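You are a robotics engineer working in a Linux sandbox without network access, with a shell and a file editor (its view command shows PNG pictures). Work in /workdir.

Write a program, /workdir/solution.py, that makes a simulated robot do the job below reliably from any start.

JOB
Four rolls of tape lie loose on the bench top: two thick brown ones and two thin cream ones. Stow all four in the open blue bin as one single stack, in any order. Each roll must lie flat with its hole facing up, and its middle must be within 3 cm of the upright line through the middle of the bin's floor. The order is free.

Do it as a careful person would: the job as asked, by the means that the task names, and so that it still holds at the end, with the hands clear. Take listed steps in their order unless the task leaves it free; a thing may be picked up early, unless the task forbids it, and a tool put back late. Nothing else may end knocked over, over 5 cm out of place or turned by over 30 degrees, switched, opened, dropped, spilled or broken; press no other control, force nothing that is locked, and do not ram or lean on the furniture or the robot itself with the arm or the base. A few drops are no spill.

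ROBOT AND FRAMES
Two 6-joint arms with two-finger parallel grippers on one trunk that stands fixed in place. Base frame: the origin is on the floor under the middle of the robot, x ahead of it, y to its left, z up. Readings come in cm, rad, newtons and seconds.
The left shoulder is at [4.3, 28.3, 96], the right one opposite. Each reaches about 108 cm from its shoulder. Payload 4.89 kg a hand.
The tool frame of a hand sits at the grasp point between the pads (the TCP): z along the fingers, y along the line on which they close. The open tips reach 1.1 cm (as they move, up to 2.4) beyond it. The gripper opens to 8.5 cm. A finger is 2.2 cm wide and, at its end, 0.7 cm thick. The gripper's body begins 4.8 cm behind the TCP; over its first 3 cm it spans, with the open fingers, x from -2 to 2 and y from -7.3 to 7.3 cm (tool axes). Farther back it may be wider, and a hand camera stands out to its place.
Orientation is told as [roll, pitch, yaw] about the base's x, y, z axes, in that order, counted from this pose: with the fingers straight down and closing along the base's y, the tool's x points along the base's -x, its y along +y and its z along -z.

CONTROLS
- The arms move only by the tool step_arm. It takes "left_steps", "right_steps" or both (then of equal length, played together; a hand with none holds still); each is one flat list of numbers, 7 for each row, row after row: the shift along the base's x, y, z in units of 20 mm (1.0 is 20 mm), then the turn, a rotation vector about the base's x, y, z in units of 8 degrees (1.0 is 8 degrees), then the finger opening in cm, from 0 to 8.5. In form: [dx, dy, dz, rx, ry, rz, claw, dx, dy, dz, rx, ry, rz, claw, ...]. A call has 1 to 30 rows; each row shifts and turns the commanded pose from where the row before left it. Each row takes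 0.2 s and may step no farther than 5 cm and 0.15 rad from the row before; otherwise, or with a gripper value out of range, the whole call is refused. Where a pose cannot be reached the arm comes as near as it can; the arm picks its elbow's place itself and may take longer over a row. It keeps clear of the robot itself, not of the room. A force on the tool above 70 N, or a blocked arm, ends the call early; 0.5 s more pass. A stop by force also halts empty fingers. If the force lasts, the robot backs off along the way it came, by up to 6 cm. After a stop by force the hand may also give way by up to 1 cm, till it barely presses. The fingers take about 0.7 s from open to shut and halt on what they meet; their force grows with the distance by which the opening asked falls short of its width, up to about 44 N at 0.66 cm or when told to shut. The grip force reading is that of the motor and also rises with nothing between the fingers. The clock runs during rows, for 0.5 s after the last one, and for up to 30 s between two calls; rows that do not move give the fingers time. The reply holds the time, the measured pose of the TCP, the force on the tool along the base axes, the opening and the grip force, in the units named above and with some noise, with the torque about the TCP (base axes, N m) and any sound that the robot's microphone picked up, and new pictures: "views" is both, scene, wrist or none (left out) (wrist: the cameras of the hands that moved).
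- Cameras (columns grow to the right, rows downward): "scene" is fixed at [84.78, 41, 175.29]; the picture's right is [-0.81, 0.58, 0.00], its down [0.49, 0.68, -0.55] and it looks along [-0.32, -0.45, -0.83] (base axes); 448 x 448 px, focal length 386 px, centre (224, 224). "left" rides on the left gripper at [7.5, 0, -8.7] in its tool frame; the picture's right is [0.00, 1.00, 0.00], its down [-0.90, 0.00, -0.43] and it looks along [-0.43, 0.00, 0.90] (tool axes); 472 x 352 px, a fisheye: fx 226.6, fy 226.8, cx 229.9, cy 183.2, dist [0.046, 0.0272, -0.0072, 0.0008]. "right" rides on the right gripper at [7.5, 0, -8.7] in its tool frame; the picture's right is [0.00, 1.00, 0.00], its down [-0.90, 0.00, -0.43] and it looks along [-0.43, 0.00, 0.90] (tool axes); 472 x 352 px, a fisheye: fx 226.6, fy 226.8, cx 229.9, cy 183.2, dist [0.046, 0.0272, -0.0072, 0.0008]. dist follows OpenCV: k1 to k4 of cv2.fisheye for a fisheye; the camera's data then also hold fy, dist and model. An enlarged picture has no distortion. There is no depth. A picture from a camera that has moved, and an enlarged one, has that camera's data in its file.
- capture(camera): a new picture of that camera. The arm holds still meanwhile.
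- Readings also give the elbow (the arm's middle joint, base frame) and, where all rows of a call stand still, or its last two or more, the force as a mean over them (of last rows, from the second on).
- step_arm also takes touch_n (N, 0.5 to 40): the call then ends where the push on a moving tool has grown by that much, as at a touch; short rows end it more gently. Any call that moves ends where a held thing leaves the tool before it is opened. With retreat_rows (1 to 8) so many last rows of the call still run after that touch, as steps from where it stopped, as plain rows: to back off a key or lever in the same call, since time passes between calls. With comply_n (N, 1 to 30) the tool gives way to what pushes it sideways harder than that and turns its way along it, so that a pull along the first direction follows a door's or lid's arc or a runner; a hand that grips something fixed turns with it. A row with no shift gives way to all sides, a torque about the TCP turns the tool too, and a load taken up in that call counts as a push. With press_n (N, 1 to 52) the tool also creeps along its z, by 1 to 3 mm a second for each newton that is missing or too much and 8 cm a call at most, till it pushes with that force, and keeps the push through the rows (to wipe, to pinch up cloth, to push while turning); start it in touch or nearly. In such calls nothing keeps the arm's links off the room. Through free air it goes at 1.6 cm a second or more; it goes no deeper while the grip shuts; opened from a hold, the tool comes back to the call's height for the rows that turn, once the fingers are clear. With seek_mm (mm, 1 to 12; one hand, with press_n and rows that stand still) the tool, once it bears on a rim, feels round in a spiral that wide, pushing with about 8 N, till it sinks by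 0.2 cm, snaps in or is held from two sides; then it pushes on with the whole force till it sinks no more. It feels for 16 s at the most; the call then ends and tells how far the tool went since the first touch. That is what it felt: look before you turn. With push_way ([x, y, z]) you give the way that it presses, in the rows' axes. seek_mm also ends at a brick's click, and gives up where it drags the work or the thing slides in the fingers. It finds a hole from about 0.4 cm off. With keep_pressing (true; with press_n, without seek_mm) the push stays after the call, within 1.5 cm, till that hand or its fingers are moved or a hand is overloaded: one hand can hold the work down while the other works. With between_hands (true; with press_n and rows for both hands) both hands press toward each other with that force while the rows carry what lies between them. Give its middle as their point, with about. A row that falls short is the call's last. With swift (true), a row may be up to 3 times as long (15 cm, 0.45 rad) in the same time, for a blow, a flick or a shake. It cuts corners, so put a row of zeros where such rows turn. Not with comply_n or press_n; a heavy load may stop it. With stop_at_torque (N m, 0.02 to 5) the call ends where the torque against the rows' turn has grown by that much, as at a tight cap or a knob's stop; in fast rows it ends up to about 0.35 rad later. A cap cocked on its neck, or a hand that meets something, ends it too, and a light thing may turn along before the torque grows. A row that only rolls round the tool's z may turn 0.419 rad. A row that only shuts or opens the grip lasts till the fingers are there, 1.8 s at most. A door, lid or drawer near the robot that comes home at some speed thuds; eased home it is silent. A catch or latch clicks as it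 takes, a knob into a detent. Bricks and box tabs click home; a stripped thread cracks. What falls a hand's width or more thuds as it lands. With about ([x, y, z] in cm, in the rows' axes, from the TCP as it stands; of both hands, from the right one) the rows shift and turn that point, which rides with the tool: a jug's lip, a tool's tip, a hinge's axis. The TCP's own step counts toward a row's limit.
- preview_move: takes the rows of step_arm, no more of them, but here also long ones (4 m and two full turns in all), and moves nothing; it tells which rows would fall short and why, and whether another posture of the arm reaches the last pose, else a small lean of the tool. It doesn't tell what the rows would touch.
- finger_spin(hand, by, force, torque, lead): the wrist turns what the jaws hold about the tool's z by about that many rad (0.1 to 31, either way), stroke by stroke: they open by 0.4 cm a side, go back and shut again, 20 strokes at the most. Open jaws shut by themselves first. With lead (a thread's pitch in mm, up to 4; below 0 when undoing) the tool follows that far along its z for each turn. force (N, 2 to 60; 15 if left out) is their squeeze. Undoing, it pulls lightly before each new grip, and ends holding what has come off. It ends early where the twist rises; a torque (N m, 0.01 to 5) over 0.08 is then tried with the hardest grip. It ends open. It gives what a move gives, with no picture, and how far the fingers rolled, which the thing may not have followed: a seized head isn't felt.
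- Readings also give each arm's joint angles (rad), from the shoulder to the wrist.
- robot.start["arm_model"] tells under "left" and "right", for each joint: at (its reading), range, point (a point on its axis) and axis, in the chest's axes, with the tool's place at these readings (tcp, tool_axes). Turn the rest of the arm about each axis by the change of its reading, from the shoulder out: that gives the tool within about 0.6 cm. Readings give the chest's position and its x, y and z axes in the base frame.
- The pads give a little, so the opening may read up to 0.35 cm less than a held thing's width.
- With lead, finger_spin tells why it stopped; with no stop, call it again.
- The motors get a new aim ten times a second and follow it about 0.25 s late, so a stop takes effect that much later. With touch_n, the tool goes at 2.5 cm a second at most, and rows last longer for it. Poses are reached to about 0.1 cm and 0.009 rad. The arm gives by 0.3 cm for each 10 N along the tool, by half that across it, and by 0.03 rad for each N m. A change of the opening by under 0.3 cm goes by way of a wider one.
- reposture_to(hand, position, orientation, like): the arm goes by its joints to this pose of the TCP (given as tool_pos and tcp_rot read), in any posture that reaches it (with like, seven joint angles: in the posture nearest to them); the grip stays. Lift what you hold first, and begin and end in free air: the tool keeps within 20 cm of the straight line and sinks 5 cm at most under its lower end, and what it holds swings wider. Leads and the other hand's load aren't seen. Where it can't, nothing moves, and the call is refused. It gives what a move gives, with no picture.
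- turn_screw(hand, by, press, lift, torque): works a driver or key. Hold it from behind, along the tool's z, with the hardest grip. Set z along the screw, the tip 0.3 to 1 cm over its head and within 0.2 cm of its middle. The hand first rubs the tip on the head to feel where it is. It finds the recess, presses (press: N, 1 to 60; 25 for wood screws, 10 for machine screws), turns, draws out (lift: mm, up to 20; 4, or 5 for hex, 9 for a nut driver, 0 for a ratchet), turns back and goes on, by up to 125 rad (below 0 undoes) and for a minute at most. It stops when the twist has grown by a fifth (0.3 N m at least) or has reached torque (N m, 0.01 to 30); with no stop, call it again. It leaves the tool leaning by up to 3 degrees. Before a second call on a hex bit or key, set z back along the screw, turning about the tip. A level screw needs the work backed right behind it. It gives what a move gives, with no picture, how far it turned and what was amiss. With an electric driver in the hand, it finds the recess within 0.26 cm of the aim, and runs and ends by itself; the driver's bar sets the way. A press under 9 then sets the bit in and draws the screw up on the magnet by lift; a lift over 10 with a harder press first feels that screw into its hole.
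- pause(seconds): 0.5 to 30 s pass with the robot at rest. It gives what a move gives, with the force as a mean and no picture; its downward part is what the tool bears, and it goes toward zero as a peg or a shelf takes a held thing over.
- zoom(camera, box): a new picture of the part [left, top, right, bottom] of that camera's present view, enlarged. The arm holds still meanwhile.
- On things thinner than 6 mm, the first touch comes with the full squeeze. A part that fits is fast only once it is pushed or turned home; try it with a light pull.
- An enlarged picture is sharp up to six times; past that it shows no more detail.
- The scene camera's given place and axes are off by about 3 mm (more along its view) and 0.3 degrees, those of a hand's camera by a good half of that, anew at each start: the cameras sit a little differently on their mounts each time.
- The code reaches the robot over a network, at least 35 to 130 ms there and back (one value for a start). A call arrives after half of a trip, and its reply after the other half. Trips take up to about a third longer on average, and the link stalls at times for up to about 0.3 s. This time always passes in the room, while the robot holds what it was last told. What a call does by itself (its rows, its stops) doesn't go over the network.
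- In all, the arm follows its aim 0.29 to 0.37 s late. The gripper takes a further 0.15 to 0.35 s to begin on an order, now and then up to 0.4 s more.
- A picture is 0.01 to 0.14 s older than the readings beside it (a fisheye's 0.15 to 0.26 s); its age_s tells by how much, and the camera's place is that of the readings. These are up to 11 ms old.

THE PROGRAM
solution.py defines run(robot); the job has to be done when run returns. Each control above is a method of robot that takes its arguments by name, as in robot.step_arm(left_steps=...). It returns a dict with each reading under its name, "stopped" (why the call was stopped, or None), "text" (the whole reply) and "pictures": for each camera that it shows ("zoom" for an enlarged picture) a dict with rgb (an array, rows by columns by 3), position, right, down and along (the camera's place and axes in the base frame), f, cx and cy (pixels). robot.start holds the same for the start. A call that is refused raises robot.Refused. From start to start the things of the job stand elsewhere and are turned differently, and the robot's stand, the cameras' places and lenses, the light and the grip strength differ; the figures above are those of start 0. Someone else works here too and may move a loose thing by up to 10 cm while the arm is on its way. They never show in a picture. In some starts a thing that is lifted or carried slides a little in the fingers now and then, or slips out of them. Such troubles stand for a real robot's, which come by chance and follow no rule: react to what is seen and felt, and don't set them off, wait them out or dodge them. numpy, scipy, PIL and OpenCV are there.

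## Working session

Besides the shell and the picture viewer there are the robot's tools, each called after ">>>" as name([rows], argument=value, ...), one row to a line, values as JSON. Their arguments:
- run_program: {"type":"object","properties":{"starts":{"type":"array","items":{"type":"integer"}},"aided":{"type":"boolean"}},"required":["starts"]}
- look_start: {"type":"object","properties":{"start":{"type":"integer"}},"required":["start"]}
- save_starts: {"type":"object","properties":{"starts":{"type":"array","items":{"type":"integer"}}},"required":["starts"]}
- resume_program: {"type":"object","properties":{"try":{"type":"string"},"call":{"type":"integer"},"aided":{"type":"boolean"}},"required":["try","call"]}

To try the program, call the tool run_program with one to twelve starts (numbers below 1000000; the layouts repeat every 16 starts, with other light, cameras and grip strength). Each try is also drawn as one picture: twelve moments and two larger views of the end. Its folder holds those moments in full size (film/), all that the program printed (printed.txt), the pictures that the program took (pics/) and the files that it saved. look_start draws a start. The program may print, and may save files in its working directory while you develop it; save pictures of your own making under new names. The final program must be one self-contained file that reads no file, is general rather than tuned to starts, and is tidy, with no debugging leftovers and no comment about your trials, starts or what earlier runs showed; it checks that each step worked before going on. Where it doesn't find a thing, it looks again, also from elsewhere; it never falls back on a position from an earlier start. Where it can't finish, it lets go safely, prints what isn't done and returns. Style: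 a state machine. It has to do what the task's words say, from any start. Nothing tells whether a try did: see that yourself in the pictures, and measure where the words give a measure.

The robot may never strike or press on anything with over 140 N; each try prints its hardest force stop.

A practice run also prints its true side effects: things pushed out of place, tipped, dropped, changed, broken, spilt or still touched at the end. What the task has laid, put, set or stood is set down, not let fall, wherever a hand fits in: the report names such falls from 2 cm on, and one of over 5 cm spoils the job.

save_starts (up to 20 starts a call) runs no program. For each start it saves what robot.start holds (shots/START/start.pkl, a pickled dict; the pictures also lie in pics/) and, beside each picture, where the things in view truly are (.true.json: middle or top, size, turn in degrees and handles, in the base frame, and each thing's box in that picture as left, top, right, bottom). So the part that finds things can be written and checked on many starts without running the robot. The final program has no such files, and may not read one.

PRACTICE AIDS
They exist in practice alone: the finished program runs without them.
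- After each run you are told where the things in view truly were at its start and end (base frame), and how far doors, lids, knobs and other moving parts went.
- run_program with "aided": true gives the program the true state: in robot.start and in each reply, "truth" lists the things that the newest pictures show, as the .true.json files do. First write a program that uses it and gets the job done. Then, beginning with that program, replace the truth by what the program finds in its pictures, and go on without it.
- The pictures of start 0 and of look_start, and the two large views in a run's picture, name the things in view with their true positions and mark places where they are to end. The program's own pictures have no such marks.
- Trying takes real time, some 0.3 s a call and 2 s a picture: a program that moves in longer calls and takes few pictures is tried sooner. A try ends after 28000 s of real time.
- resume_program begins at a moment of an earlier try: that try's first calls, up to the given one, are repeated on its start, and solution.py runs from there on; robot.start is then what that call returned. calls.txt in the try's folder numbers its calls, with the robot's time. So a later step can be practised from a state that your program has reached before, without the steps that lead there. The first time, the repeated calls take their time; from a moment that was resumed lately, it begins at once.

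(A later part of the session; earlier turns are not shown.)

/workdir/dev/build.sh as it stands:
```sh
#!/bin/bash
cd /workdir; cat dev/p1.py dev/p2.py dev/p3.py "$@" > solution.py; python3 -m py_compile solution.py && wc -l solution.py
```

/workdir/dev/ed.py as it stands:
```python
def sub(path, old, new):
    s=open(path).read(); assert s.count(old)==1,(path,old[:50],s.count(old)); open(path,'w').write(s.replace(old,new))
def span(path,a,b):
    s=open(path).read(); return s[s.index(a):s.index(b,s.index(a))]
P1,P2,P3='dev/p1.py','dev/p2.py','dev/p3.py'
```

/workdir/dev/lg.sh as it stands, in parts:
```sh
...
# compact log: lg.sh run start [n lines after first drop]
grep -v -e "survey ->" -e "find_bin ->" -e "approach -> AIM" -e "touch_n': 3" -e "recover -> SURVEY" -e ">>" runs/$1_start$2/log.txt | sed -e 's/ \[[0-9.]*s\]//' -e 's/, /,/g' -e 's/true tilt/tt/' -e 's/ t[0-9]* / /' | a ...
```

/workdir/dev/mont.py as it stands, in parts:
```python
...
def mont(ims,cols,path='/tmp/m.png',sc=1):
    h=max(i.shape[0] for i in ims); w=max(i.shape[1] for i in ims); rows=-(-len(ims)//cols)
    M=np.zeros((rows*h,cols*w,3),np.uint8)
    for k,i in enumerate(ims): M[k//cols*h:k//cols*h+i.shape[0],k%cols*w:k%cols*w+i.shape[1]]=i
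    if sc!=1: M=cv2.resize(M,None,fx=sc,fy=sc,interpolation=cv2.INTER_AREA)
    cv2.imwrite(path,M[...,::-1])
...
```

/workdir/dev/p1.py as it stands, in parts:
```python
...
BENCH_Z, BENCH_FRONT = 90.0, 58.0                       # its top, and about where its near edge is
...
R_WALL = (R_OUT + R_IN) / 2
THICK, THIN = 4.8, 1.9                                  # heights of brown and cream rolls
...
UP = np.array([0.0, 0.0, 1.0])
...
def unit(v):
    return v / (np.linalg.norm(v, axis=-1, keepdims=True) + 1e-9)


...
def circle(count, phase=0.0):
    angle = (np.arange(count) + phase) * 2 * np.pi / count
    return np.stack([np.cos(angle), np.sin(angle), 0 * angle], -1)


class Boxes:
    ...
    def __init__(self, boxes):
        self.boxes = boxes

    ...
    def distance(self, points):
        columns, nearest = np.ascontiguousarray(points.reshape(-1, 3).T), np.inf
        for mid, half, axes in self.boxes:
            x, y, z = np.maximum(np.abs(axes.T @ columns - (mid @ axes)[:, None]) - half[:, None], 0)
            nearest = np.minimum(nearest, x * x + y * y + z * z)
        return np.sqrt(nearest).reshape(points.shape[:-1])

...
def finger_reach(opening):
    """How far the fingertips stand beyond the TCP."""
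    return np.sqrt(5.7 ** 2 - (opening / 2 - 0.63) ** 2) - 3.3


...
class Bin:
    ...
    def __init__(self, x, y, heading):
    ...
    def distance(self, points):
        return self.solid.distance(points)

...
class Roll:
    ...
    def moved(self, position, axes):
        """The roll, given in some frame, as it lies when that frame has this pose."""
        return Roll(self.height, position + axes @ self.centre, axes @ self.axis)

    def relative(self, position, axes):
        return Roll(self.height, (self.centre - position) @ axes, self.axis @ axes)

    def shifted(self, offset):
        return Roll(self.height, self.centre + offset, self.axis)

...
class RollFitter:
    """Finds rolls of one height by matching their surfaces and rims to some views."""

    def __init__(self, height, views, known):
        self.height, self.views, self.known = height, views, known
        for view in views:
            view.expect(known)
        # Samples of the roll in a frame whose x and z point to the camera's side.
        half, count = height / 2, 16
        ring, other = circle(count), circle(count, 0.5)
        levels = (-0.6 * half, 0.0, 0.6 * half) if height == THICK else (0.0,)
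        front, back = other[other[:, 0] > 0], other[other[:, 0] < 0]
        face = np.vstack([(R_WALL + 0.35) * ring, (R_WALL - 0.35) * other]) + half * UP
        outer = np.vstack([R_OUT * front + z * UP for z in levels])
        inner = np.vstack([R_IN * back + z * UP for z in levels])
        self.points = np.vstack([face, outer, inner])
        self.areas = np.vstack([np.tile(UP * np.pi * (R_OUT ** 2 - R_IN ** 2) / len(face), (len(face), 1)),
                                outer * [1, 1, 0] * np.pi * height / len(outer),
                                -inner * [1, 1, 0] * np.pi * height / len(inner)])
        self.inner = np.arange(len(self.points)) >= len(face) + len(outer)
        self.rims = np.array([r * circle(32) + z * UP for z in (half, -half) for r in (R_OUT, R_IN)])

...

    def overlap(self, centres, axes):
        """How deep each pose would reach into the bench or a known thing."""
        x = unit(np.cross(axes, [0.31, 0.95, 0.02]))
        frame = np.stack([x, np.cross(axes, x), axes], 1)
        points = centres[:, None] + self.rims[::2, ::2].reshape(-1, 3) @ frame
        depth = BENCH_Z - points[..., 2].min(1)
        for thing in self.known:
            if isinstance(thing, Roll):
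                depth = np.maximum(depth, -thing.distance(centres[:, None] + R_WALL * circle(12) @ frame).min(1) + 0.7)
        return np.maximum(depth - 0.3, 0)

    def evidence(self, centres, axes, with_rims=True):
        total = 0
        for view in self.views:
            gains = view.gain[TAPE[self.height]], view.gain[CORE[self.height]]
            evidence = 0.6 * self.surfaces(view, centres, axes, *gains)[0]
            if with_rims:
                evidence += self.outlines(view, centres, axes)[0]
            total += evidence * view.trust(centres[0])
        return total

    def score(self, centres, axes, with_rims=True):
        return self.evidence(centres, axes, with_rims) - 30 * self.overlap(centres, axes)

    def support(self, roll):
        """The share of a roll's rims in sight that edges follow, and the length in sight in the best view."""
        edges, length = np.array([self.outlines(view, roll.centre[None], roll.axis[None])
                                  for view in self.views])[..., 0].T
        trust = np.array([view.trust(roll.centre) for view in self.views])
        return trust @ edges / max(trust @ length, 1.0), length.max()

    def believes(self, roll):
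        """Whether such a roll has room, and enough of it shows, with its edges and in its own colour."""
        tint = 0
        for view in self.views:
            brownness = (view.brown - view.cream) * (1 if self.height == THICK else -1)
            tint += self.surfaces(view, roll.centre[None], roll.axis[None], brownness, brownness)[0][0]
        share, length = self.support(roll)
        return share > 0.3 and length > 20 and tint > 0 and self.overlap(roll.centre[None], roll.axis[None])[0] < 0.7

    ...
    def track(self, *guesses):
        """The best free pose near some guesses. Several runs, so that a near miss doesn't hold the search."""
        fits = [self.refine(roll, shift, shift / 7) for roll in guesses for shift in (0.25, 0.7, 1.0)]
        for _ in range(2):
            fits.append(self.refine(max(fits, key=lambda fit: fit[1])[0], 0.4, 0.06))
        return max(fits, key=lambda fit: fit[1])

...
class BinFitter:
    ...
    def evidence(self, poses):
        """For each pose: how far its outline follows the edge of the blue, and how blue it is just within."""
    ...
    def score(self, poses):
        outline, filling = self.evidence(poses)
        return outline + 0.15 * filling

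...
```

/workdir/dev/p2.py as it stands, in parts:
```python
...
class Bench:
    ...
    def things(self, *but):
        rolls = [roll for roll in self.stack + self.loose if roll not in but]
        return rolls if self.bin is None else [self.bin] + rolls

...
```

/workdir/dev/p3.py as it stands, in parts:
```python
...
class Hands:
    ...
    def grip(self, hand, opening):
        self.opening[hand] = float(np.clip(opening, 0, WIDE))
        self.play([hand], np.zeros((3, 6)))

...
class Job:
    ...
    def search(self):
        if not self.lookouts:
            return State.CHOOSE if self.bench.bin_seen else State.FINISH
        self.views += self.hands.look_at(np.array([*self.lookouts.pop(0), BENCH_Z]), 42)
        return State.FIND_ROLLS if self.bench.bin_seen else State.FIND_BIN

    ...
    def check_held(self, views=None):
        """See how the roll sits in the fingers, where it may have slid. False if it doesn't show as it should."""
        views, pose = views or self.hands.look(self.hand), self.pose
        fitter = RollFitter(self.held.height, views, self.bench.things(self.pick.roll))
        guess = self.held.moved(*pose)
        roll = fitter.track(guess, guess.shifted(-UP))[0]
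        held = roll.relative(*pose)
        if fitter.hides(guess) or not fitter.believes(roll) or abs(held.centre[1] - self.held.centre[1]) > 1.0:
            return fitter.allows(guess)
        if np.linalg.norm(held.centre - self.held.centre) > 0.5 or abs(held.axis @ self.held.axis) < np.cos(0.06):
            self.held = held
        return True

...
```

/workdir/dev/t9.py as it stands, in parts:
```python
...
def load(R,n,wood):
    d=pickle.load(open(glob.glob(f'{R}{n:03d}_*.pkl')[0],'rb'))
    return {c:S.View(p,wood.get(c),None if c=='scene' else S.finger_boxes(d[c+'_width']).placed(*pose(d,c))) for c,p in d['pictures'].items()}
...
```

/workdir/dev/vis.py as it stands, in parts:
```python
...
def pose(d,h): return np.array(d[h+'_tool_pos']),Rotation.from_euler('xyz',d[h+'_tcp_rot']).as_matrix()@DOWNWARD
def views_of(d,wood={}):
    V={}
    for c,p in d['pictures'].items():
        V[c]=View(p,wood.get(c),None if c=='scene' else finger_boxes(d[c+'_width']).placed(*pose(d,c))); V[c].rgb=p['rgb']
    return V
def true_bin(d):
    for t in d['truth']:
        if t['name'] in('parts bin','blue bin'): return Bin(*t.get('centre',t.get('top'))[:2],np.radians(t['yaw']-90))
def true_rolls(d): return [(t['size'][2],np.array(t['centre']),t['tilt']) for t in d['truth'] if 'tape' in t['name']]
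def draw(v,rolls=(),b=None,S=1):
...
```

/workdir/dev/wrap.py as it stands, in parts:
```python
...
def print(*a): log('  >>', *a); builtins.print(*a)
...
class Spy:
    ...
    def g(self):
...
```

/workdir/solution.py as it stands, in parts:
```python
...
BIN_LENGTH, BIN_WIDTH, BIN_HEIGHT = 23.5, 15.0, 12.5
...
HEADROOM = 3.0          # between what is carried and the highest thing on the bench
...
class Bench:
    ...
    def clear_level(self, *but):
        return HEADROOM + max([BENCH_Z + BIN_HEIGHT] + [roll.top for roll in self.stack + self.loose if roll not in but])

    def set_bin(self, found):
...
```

```bash
cd /workdir && f() { grep -v -e "survey ->" -e "find_bin ->" -e "approach -> AIM" -e "touch_n': 3" -e "recover -> SURVEY" -e ">>" -e "-> PLACE" -e "-> RELEASE" -e "-> LIFT" -e "lift -> CARRY" -e "aim -> GRASP" runs/010_start$1/log.txt | sed -e 's/ \[[0-9.]*s\]//' -e 's/, /,/g' -e 's/true tilt/tt/' -e 's/ t[0-9]* / /' ; }; f 58 | sed -n 10,50p | cut -c1-175
```

```text
#68 carry -> RECOVER 
#80 find_rolls -> CHOOSE stack 4.8@[73.3,1.6,92.8]/0 4.8@[73.5,1.6,97.6]/0(err [-0.3,-0.1,0.0] tt 0) loose 1.9@[101.2,-24.6,91.0]/0 1.9@[73.4,10.5,95.8]/59
FORCED no pick
#80 choose -> MAKE_ROOM 
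DRAG [ 0.7 -6.5  0. ] went [ 0.8 -6.4  0.7] None [-0.7,-0.1,4.9]
#84 make_room -> RECOVER 
#96 find_rolls -> CHOOSE stack 4.8@[73.3,1.6,92.8]/0 4.8@[73.6,0.6,97.6]/0(err [-0.3,-0.2,0.0] tt 0) loose 1.9@[101.2,-24.7,91.0]/0 1.9@[74.1,7.3,96.0]/90
#96 choose -> APPROACH left 1.9@[74.1,7.3,96.0]/90 w1.55 d1.65 slope 53 cost 21.0 direct False
#100 aim -> AIM 1.9@[74.3,8.1,95.8]/90(err [-0.3,0.6,0.2] tt 90)
#104 aim -> SURVEY 1.9@[74.3,8.1,95.8]/90(err [-0.3,0.6,0.2] tt 90)
#115 find_rolls -> CHOOSE stack 4.8@[73.3,1.6,92.8]/0 4.8@[73.6,0.6,97.6]/0(err [-0.3,-0.2,0.0] tt 0) loose 1.9@[101.2,-24.6,91.0]/0 1.9@[74.1,7.3,95.9]/89
#115 choose -> APPROACH left 1.9@[74.1,7.3,95.9]/89 w1.9 d1.2 slope 10 cost 22.1 direct False
     #125 l t350.5 n19 {} [72.93,11.93,116.27] w 0.0 F [-0.3,-1.0,-1.5] stopped in row 6 (left hand): the held thing left the tool;  
#126 carry -> RECOVER 
#137 find_rolls -> CHOOSE stack 4.8@[73.3,1.6,92.8]/0 4.8@[73.5,-0.3,97.6]/0(err [-0.3,-0.1,0.0] tt 0) loose 1.9@[101.2,-24.7,91.0]/0 1.9@[71.3,7.0,95.9]/86
#137 choose -> APPROACH left 1.9@[71.3,7.0,95.9]/86 w1.55 d1.65 slope 51 cost 19.1 direct False
#143 aim -> SURVEY 1.9@[71.3,7.0,95.9]/86(err [-0.2,0.2,0.3] tt 90)
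#154 find_rolls -> CHOOSE stack 4.8@[73.3,1.6,92.8]/0 4.8@[73.5,-0.3,97.6]/0(err [-0.3,-0.1,0.0] tt 0) loose 1.9@[101.2,-24.7,91.0]/0 1.9@[71.2,7.0,95.9]/85
#154 choose -> APPROACH left 1.9@[71.2,7.0,95.9]/85 w1.55 d1.65 slope 51 cost 21.9 direct False
#160 aim -> SURVEY 1.9@[71.2,7.0,95.9]/85(err [-0.3,0.2,0.3] tt 90)
#171 find_rolls -> CHOOSE stack 4.8@[73.3,1.6,92.8]/0 4.8@[73.5,-0.3,97.6]/0(err [-0.3,-0.1,0.0] tt 0) loose 1.9@[101.2,-24.6,91.0]/0 1.9@[71.2,7.0,95.9]/85
#171 choose -> APPROACH left 1.9@[71.2,7.0,95.9]/85 w1.9 d1.2 slope 12 cost 22.1 direct False
#188 release -> RECOVER stack 4.8@[73.3,1.6,92.8]/0 4.8@[73.5,-0.3,97.6]/0(err [-0.3,0.1,0.0] tt 0) loose 1.9@[101.2,-24.6,91.0]/0
#200 find_rolls -> CHOOSE stack 4.8@[73.3,1.6,92.8]/0 4.8@[73.5,-0.6,97.6]/0(err [-0.3,-0.2,0.0] tt 0) loose 1.9@[74.2,30.6,91.0]/0 1.9@[101.2,-24.7,91.0]/0
#200 choose -> APPROACH left 1.9@[74.2,30.6,91.0]/0 w1.55 d1.65 slope 0 cost 1.3 direct True
DELIBERATE DROP,stack 2 cm before end 2.7
#211 carry -> RECOVER 
#223 find_rolls -> CHOOSE stack 4.8@[73.3,1.6,92.8]/0 4.8@[73.5,-0.6,97.6]/0(err [-0.3,-0.2,0.0] tt 0) loose 1.9@[101.2,-24.6,91.0]/0 1.9@[73.4,15.2,95.3]/58
#223 choose -> APPROACH right 1.9@[101.2,-24.6,91.0]/0 w1.55 d1.65 slope 20 cost 3.6 direct True
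DELIBERATE DROP,stack 2 cm before end 8.2
#235 carry -> RECOVER 
#246 find_rolls -> CHOOSE stack 4.8@[73.3,1.6,92.8]/0 4.8@[73.5,-0.6,97.6]/0(err [-0.3,-0.2,0.0] tt 0) loose 1.9@[77.4,-4.6,102.8]/14 1.9@[73.4,15.2,95.4]/58
#246 choose -> APPROACH right 1.9@[77.4,-4.6,102.8]/14 w1.55 d1.65 slope 14 cost 12.4 direct False
#251 aim -> AIM 1.9@[77.7,-4.5,102.3]/17(err [-0.2,0.0,-0.1] tt 17)
#266 release -> RECOVER stack 4.8@[73.3,1.6,92.8]/0 4.8@[73.5,-0.6,97.6]/0(err [-0.3,-0.2,0.0] tt 0) loose 1.9@[73.4,15.2,95.4]/58
#278 find_rolls -> CHOOSE stack 4.8@[73.3,1.6,92.8]/0 4.8@[73.5,-0.5,97.6]/0(err [-0.3,-0.1,0.0] tt 0) loose 1.9@[71.9,-26.1,91.0]/0 1.9@[73.4,15.2,95.3]/58
#278 choose -> APPROACH right 1.9@[71.9,-26.1,91.0]/0 w1.55 d1.65 slope 0 cost 1.2 direct True
#298 release -> CHOOSE stack 4.8@[73.3,1.6,92.8]/0 4.8@[73.5,-0.5,97.6]/0 1.9@[73.2,0.1,101.0]/0(err [-0.2,-0.1,-0.0] tt 0) loose 1.9@[73.4,15.2,95.3]/58
#298 choose -> APPROACH left 1.9@[73.4,15.2,95.3]/58 w1.55 d1.65 slope 50 cost 3.5 direct True
#303 aim -> AIM 1.9@[73.9,15.5,95.5]/59(err [-0.0,0.1,0.6] tt 58)
#320 release -> CHOOSE stack 4.8@[73.3,1.6,92.8]/0 4.8@[73.5,-0.5,97.6]/0 1.9@[73.2,0.1,101.0]/0 1.9@[73.1,0.3,102.9]/0(err [-0.4,-0.5,-0.0] tt 0) loose 
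```

```bash
cd /workdir && cat > dev/t10.py <<'E'
from vis import *
R='runs/010_start53/'; fs=sorted(glob.glob(R+'*.pkl'))
wood={c:v.wood for c,v in views_of(pickle.load(open(fs[0],'rb'))).items()}
L=lambda n: pickle.load(open(glob.glob(f'{R}{n:03d}_*.pkl')[0],'rb'))
d0,d=L(40),L(43); b=true_bin(d0); p0,p=pose(d0,'left'),pose(d,'left')
r0=Roll(THICK,np.array([90.6,0.2,92.8]),UP); g=r0.relative(*p0).moved(*p); V=list(views_of(d,wood).values()); F=RollFitter(THICK,V,[b])
print(true_rolls(d),g.centre.round(1),np.degrees(g.tilt).round(),np.round(F.support(g),2),F.score(g.centre[None],g.axis[None]).round())
ims=[draw(list(views_of(d0,wood).values())[0],[r0]),draw(V[0],[g])]
for k in range(8):
    t,sc=F.track(g,g.shifted(-UP)); print((t.centre-g.centre).round(1),np.degrees(t.tilt).round(),round(sc),np.round(F.support(t),2),F.believes(t))
ims.append(draw(V[0],[t])); mont(ims,3)
E
python3 dev/t10.py; grep -h -E "(grasp|lift|carry|place) -> " runs/00[6-9]_start*/log.txt runs/010_start*/log.txt | python3 -c "
import sys,re,numpy as np
E=[]
for l in sys.stdin:
    m=re.search(r'err \[([^]]*)\]',l)
    if m: E.append((np.linalg.norm(eval(m.group(1))),l.strip()[:150]))
E.sort(reverse=True); print(len(E)); [print(round(e,1),l) for e,l in E[:12]]"
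```

```text
[(4.8, array([9.070e+01, 1.000e-01, 1.081e+02]), 5), (4.8, array([ 72.9, -37.3,  92.4]), 0), (1.9, array([ 90. , -25.8,  91. ]), 0), (1.9, array([99.1, 23.8, 91. ]), 0)] [ 90.5   0.4 108. ] 5.0 [ 0.13 43.3 ] [15.]
[ 3.1 -1.9 -6.1] 16.0 43 [ 0.25 51.78] False
[ 2.7 -1.9 -5.7] 19.0 46 [ 0.38 47.04] True
[ 2.7 -1.9 -5.7] 19.0 46 [ 0.38 46.99] True
[ 3.2 -1.9 -6.2] 16.0 43 [ 0.26 51.78] False
[ 3.5 -1.3 -6.1] 17.0 44 [ 0.22 52.28] False
[ 2.7 -1.9 -5.7] 19.0 46 [ 0.38 47.05] True
[ 3.1 -1.9 -6. ] 16.0 43 [ 0.27 51.78] False
[ 3.5 -1.3 -6.1] 17.0 44 [ 0.22 52.19] False
1054
13.4 #46 t145 place -> CARRY [0.8s] 4.8@[72.5, -20.1, 107.8]/0(err [0.5, -0.5, 13.4] true tilt 3) depth 3.0 w 1.67
6.7 #47 t143 place -> RELEASE [0.9s] 4.8@[92.9, -1.5, 86.8]/24(err [2.3, -1.6, -6.1] true tilt 1) depth -1.7 w 1.77
6.6 #43 t130 lift -> PLACE [0.9s] 4.8@[93.3, -1.7, 102.3]/19(err [2.6, -1.8, -5.8] true tilt 5) depth -1.7 w 1.77
1.4 #329 t962 place -> RELEASE [0.1s] 4.8@[71.9, -26.0, 94.8]/24(err [-0.5, 1.2, 0.4] true tilt 155) depth 2.0 w 4.8
1.1 #361 t1278 grasp -> LIFT [0.6s] 4.8@[88.7, -6.0, 95.4]/53(err [0.7, 0.6, -0.6] true tilt 52) depth 2.4 w 1.88
1.1 #366 t1293 carry -> PLACE [0.8s] 4.8@[81.0, -47.0, 108.0]/0(err [1.0, -0.1, -0.4] true tilt 1) depth 2.4 w 1.88 put 4.8@[81.0, -47.0, 92.4]/0 cost 1.1
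1.1 #60 t203 grasp -> LIFT [0.1s] 4.8@[69.9, -5.1, 96.2]/82(err [-0.8, -0.4, 0.6] true tilt 91) depth 1.9 w 5.05
1.0 #364 t1288 lift -> CARRY [0.7s] 4.8@[89.0, -6.0, 110.4]/48(err [0.7, 0.6, -0.5] true tilt 48) depth 2.4 w 1.88
1.0 #53 t142 place -> RELEASE [0.9s] 4.8@[73.5, 1.6, 98.5]/0(err [-0.3, -0.2, 0.9] true tilt 0) depth 3.5 w 1.68
1.0 #49 t133 carry -> PLACE [0.9s] 4.8@[73.3, 1.4, 107.9]/0(err [-0.3, -0.2, 0.9] true tilt 0) depth 3.5 w 1.68 put 4.8@[73.4, 1.6, 97.6]/0 cost 0.4 stack
1.0 #410 t1200 place -> RELEASE [0.8s] 4.8@[73.2, 2.1, 98.5]/0(err [-0.3, -0.1, 0.9] true tilt 180) depth 3.7 w 1.56
0.9 #406 t1191 carry -> PLACE [0.7s] 4.8@[73.3, 2.0, 108.0]/0(err [-0.4, -0.1, 0.8] true tilt 180) depth 3.7 w 1.6 put 4.8@[73.3, 2.1, 97.6]/0 cost 1.0 st
```

View /tmp/m.png

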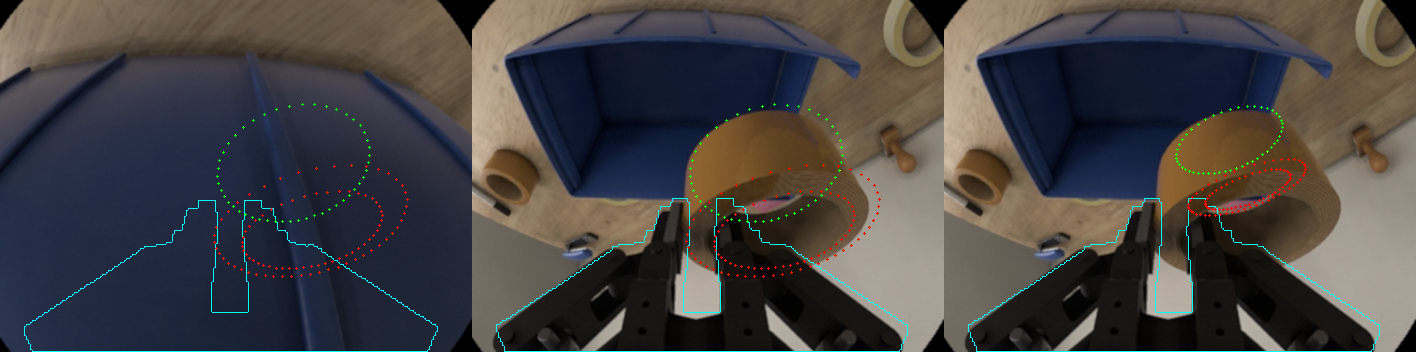

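```bash
cd /workdir && python3 - <<'E'
import sys; sys.path.insert(0,'dev')
from ed import *
sub(P1,'''    def __init__(self, height, views, known):
        self.height, self.views, self.known = height, views, known
''','''    def __init__(self, height, views, known, pinch=None):
        """Known things hide and crowd the roll. A pinch is a point between the fingers that hold it."""
        self.height, self.views, self.known, self.pinch = height, views, known, pinch
''')
sub(P1,span(P1,"    def overlap(self, centres, axes):","    def evidence(self, centres"),'''    def misfit(self, centres, axes):
        """How deep each pose would reach into the bench or a known roll, or how far it would miss the pinch."""
        x = unit(np.cross(axes, [0.31, 0.95, 0.02]))
        frame = np.stack([x, np.cross(axes, x), axes], 1)
        points = centres[:, None] + self.rims[::2, ::2].reshape(-1, 3) @ frame
        wall = centres[:, None] + R_WALL * circle(12) @ frame
        misfits = [BENCH_Z - points[..., 2].min(1)]
        misfits += [0.7 - thing.distance(wall).min(1) for thing in self.known if isinstance(thing, Roll)]
        if self.pinch is not None:
            pinch = np.einsum("kij,kj->ki", frame, self.pinch - centres)
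            misfits.append(Roll(self.height, np.zeros(3), UP).distance(pinch))
        return np.maximum(np.max(misfits, 0) - 0.3, 0)

''')
sub(P1,"30 * self.overlap(","30 * self.misfit(")
sub(P1,"self.overlap(roll.centre[None]","self.misfit(roll.centre[None]")
sub(P3,"        fitter = RollFitter(self.held.height, views, self.bench.things(self.pick.roll))\n","""        pinch = pose[0] + (finger_reach(self.pick.grip.width) - 0.5) * pose[1][:, 2]
        fitter = RollFitter(self.held.height, views, self.bench.things(self.pick.roll), pinch)
""")
E
sed -i 's/F=RollFitter(THICK,V,\[b\])/F=RollFitter(THICK,V,[b],p[0]+(finger_reach(1.55)-.5)*p[1][:,2])/' dev/t10.py; python3 dev/t10.py; grep -l "place -> CARRY" runs/0*/log.txt; grep -h -B3 "place -> CARRY" runs/00[7-9]*/log.txt runs/010*/log.txt | cut -c1-200
```

```text
[(4.8, array([9.070e+01, 1.000e-01, 1.081e+02]), 5), (4.8, array([ 72.9, -37.3,  92.4]), 0), (1.9, array([ 90. , -25.8,  91. ]), 0), (1.9, array([99.1, 23.8, 91. ]), 0)] [ 90.5   0.4 108. ] 5.0 [ 0.13 43.3 ] [15.]
[ 0.1 -0.6 -0.2] 5.0 36 [ 0.65 42.85] True
[ 0.1 -0.6 -0.2] 5.0 36 [ 0.64 42.85] True
[ 0.1 -0.6 -0.2] 5.0 36 [ 0.64 43.12] True
[ 0.1 -0.6 -0.2] 5.0 36 [ 0.64 43.12] True
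[ 0.1 -0.6 -0.2] 5.0 36 [ 0.65 42.85] True
[ 0.1 -0.6 -0.2] 5.0 36 [ 0.64 42.85] True
[ 0.1 -0.6 -0.2] 5.0 36 [ 0.64 43.12] True
[ 0.1 -0.6 -0.2] 5.0 36 [ 0.64 43.12] True
runs/007_start40/log.txt
#40 t124 lift -> CARRY [1.0s] 4.8@[67.1, -44.4, 107.6]/0(err [0.1, -0.0, -0.0] true tilt 0) depth 3.0 w 1.73
#42 t128 carry -> PLACE [1.1s] 4.8@[72.8, -20.2, 107.9]/0(err [0.1, -0.3, 0.0] true tilt 3) depth 3.0 w 1.67 put 4.8@[72.5, -20.0, 92.8]/0 cost 1.9 stack True
  >> The brown roll didn't come to rest where it should; lifting it again.
#46 t145 place -> CARRY [0.8s] 4.8@[72.5, -20.1, 107.8]/0(err [0.5, -0.5, 13.4] true tilt 3) depth 3.0 w 1.67
```

```bash
cd /workdir && grep -A12 "^#42 " runs/007_start40/log.txt | cut -c1-210; sed -n 43,47p runs/007_start40/calls.txt; grep -B3 -A3 -e "-> SEARCH" runs/010_start69/log.txt | cut -c1-200; dev/build.sh; awk 'length>120{print FILENAME": "FNR": "length}' solution.py; python3 -m pyflakes solution.py 2>&1 | head; python3 - <<'E'
import re,ast
s=open('/workdir/solution.py').read(); t=ast.parse(s); names=set()
for n in ast.walk(t):
    if isinstance(n,(ast.FunctionDef,ast.ClassDef)): names.add(n.name)
    if isinstance(n,ast.Name) and isinstance(n.ctx,ast.Store): names.add(n.id)
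    if isinstance(n,ast.Attribute) and isinstance(n.ctx,ast.Store): names.add(n.attr)
    if isinstance(n,ast.arg): names.add(n.arg)
print([n for n in names if len(re.findall(r'\b'+n+r'\b',s))<2])
E
```

```text
#42 t128 carry -> PLACE [1.1s] 4.8@[72.8, -20.2, 107.9]/0(err [0.1, -0.3, 0.0] true tilt 3) depth 3.0 w 1.67 put 4.8@[72.5, -20.0, 92.8]/0 cost 1.9 stack True
  >> The brown roll didn't come to rest where it should; lifting it again.
#46 t145 place -> CARRY [0.8s] 4.8@[72.5, -20.1, 107.8]/0(err [0.5, -0.5, 13.4] true tilt 3) depth 3.0 w 1.67
#48 t147 carry -> PLACE [0.9s] 4.8@[72.5, -20.0, 107.8]/0(err [0.1, -0.2, -0.1] true tilt 3) depth 3.0 w 1.67 put 4.8@[72.5, -20.0, 92.8]/0 cost 1.9 stack True
     #51 r t158.0 n26 {'touch_n': 3} [76.22, -17.92, 94.79] w 1.67 F [-0.8, -0.2, -1.2] stopped in row 13 (right hand): the force on the tool change 
#52 t159 place -> RELEASE [0.7s] 4.8@[72.4, -20.0, 93.0]/0(err [0.1, -0.2, 0.0] true tilt 3) depth 3.0 w 1.67
#56 t166 release -> CHOOSE [0.6s] stack 4.8@[72.4, -19.8, 92.8]/0(err [0.0, 0.0, 0.0] true tilt 0) loose 4.8@[64.0, 28.0, 92.4]/0 1.9@[80.6, 12.5, 91.0]/0 1.9@[92.1, -38.7, 91.0]/0
#56 t166 choose -> APPROACH [0.6s] left 4.8@[64.0, 28.0, 92.4]/0 w1.55 d3.2 slope 10 cost 3.0 direct True
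#59 t177 approach -> AIM [0.0s] 
#61 t180 aim -> GRASP [0.7s] 4.8@[64.1, 27.9, 92.4]/0(err [0.1, -0.1, 0.0] true tilt 0)
#64 t186 grasp -> LIFT [0.6s] 4.8@[64.6, 27.7, 92.5]/1(err [0.1, -0.1, 0.0] true tilt 1) depth 3.2 w 1.67
#66 t189 lift -> CARRY [0.7s] 4.8@[63.4, 28.0, 108.2]/1(err [0.1, -0.1, 0.1] true tilt 1) depth 3.2 w 1.67
#68 t195 carry -> PLACE [0.7s] 4.8@[72.4, -19.9, 108.2]/5(err [-0.1, -0.1, 0.1] true tilt 5) depth 3.2 w 1.67 put 4.8@[72.4, -19.9, 97.6]/0 cost 0.7 stack True
43 130.4 s step_arm
44 136.6 s step_arm
45 137.7 s step_arm
46 144.8 s step_arm
47 145.7 s step_arm
#191 t562 recover -> SURVEY [0.0s] 
#194 t571 survey -> FIND_BIN [0.1s] 
#202 t588 find_bin -> FIND_ROLLS [2.8s] bin [86.0, -3.9] 42 true [85.9, -3.9] 42
#202 t588 find_rolls -> SEARCH [15.6s] stack  loose 1.9@[90.2, -25.9, 91.0]/0 1.9@[99.1, 23.9, 91.0]/0 4.8@[88.9, -0.4, 92.8]/0
#204 t607 search -> FIND_ROLLS [0.1s] 
#204 t607 find_rolls -> CHOOSE [10.9s] stack  loose 1.9@[90.2, -25.9, 91.0]/0 1.9@[99.1, 23.9, 91.0]/0 4.8@[88.9, -0.4, 92.8]/0 4.8@[81.8, -8.1, 95.5]/45
#204 t607 choose -> APPROACH [2.3s] left 4.8@[81.8, -8.1, 95.5]/45 w1.55 d2.6 slope 33 cost 18.2 direct False
1532 solution.py
solution.py: 849: 121
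python3.13: No module named pyflakes
['grasp', 'lift', 'approach', 'find_rolls', 'aim', 'find_bin', 'carry', 'make_room', 'release']
```

```bash
cd /workdir && sed -n 849p solution.py && python3 - <<'E'
import sys; sys.path.insert(0,'dev')
from ed import *
sub(P2,"        return HEADROOM + max([BENCH_Z + BIN_HEIGHT] + [roll.top for roll in self.stack + self.loose if roll not in but])\n",
"""        tops = [roll.top for roll in self.stack + self.loose if roll not in but]
        return HEADROOM + max([BENCH_Z + BIN_HEIGHT] + tops)
""")
E
dev/build.sh; awk 'length>120{print FNR}' solution.py; grep -n -i -E "truth|debug|pickle|open\(|start [0-9]|trial [0-9]|TODO|import " solution.py; sed -n '/^class Job/,/def holding/p' solution.py
```

```text
        return HEADROOM + max([BENCH_Z + BIN_HEIGHT] + [roll.top for roll in self.stack + self.loose if roll not in but])
1533 solution.py
6:from dataclasses import dataclass, replace
7:from enum import Enum, auto
8:from functools import lru_cache
10:import cv2
11:import numpy as np
12:from scipy.spatial.transform import Rotation
class Job:
    """The state machine. Each state is a method of its name that returns the next state."""

    def __init__(self, robot):
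        self.robot, self.bench = robot, Bench(robot.start)
        self.hands = Hands(robot, self.bench.arms)
        self.views, self.lookouts = [], []
        self.surveyed = False       # whether nothing was touched since the last survey
        self.hand = "left"          # the hand at work
        self.held = None            # the roll in it, in the tool frame
        self.pick = self.put = None
        self.to_stack = False
        self.picks = self.tries = self.nudges = 0

    def run(self):
        state = State.SURVEY
        for _ in range(MOST_STEPS):
            if state is State.FINISH:
                break
            try:
                state = getattr(self, state.name.lower())()
            except self.robot.Refused as refusal:
                print(f"A call was refused: {refusal}")
                state = State.FINISH if state is State.RECOVER else State.RECOVER
        self.finish()

    @property
    def pose(self):
        return self.hands.pose(self.hand)

    # Taking stock.

    def survey(self):
        for hand, side in HANDS.items():
            self.hands.visit(hand, self.bench.arms[hand].viewpoint(np.array([80, 27 * side, BENCH_Z]), 47, 15))
        self.views, self.lookouts = self.hands.look(*HANDS, scene=True), list(LOOKOUTS)
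        self.bench.loose, self.surveyed = [], True
        return State.FIND_BIN

    def find_bin(self):
        bench = self.bench
        fitter = BinFitter(self.views)
        found = fitter.find(*BENCH_AREA)
        if fitter.quality(found) < 0.25:
            bench.bin_seen = False
            return State.SEARCH
        for along in (-8, 0, 8):
            self.views += self.hands.look_at(found.centre + found.axes @ [along, 0, 5], 34)
        bench.set_bin(BinFitter(self.views).refine(found.pose)[0])
        return State.FIND_ROLLS

    def find_rolls(self):
        bench = self.bench
        for _ in range(4):
            for height in bench.missing():
                roll = RollFitter(height, self.views, bench.things()).locate(*BENCH_AREA)
                if roll is not None:
                    bench.loose.append(roll)
            if self.top_is_there():
                break
        bench.adopt()
        bench.map_room(self.views)
        return State.SEARCH if bench.missing() else State.CHOOSE

    def top_is_there(self):
        """Check the top of the stack. It is counted as loose if it has shifted, and as missing if it has gone."""
        bench = self.bench
        if not bench.stack or bench.buried(bench.stack[-1]):
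            return True
        top = bench.stack.pop()
        fitter = RollFitter(top.height, self.views, bench.things())
        roll = fitter.settle(fitter.track(top)[0])
        if fitter.doubts(roll):
            return False
        bench.loose.append(roll if fitter.believes(roll) else top)
        bench.adopt()
        return True

    def search(self):
        if not self.lookouts:
            return State.CHOOSE if self.bench.bin_seen else State.FINISH
        self.views += self.hands.look_at(np.array([*self.lookouts.pop(0), BENCH_Z]), 42)
        return State.FIND_ROLLS if self.bench.bin_seen else State.FIND_BIN

    def choose(self):
        bench = self.bench
        self.picks += 1
        if not bench.loose or self.picks > MOST_PICKS:
            return State.FINISH if self.surveyed else State.SURVEY
        picks = [pick for pick in map(bench.plan_for, bench.next_rolls()) if pick is not None]
        if not picks:
            return State.MAKE_ROOM if self.surveyed else State.SURVEY
        self.pick = min(picks, key=lambda pick: pick.cost)
        return State.APPROACH

    def make_room(self):
        """Take the top off the stack if that is what hems the roll in; otherwise drag the roll."""
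        bench = self.bench
        roll = max(bench.next_rolls(), key=lambda roll: roll.top)
        nudge = bench.plan_nudge(roll)
        self.nudges += 1
        if self.nudges > MOST_NUDGES:
            return State.FINISH
        if bench.in_bin(roll) and bench.stack and (nudge is None or self.nudges % 2 == 0):
            bench.loose.append(bench.stack.pop())
            self.pick = bench.plan_for(bench.loose[-1])
            if self.pick is not None:
                return State.APPROACH
            bench.stack.append(bench.loose.pop())
        if nudge is None:
            return State.SURVEY
        self.hand, self.surveyed = nudge.hand, False
        self.hands.make_way_for(self.hand)
        self.hands.opening[self.hand] = 0.0
        self.hands.move(self.hand, nudge.high)
        if self.hands.creep(self.hand, above(nudge.pose, 1.0)) and self.hands.touch_down(self.hand, 2.5):
            self.hands.drag(self.hand, nudge.shift)
        bench.failed_grasps.clear()
        return State.RECOVER

    # Taking a roll.

    def approach(self):
        self.hand, self.tries, self.surveyed = self.pick.hand, 0, False
        self.hands.make_way_for(self.hand)
        self.hands.opening[self.hand] = self.pick.opening
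        self.hands.move(self.hand, self.pick.high)
        if self.hands.creep(self.hand, self.pick.near):
            return State.AIM
        self.bench.failed_grasps.append(self.pick.pose[0])
        return State.RECOVER

    def relocate(self, roll, if_hidden=None):
        """Look for a loose roll around its last known place, and note where it is now. None if it has gone."""
        fitter = RollFitter(roll.height, self.hands.look(self.hand), self.bench.things(roll))
        if fitter.hides(roll) and fitter.allows(roll):
            return if_hidden
        found = fitter.locate(roll.centre[:2] - 13, roll.centre[:2] + 13, roll)
        if found is not None:
            self.bench.loose[self.bench.loose.index(roll)] = found
        return found

    def aim(self):
        """Correct the pick by a close look, until a look finds the roll where the hand is aiming."""
        expected = self.pick.roll
        roll = self.relocate(expected, if_hidden=expected)
        pick = None if roll is None else self.bench.follow(self.pick, roll)
        self.tries += 1
        if pick is None or self.tries > 4:
            print(f"The {expected.name} isn't where it was; looking again.")
            return self.withdraw(roll or expected)
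        self.pick = pick
        if not self.hands.creep(self.hand, pick.near):
            return self.withdraw(roll)
        return State.GRASP if np.linalg.norm(roll.centre - expected.centre) < 0.45 else State.AIM

    def withdraw(self, roll):
        """Give up a pick, and look for its roll from higher up."""
        self.bench.failed_grasps.append(self.pick.pose[0])
        if self.hands.opening[self.hand] == 0:
            self.hands.grip(self.hand, self.pick.opening)
        self.hands.creep(self.hand, self.pick.near)
        self.hands.move(self.hand, self.pick.high)
        seen = self.relocate(roll) is not None
        return State.CHOOSE if seen and not self.bench.in_bin(roll) else State.SURVEY

    def holding(self):
```

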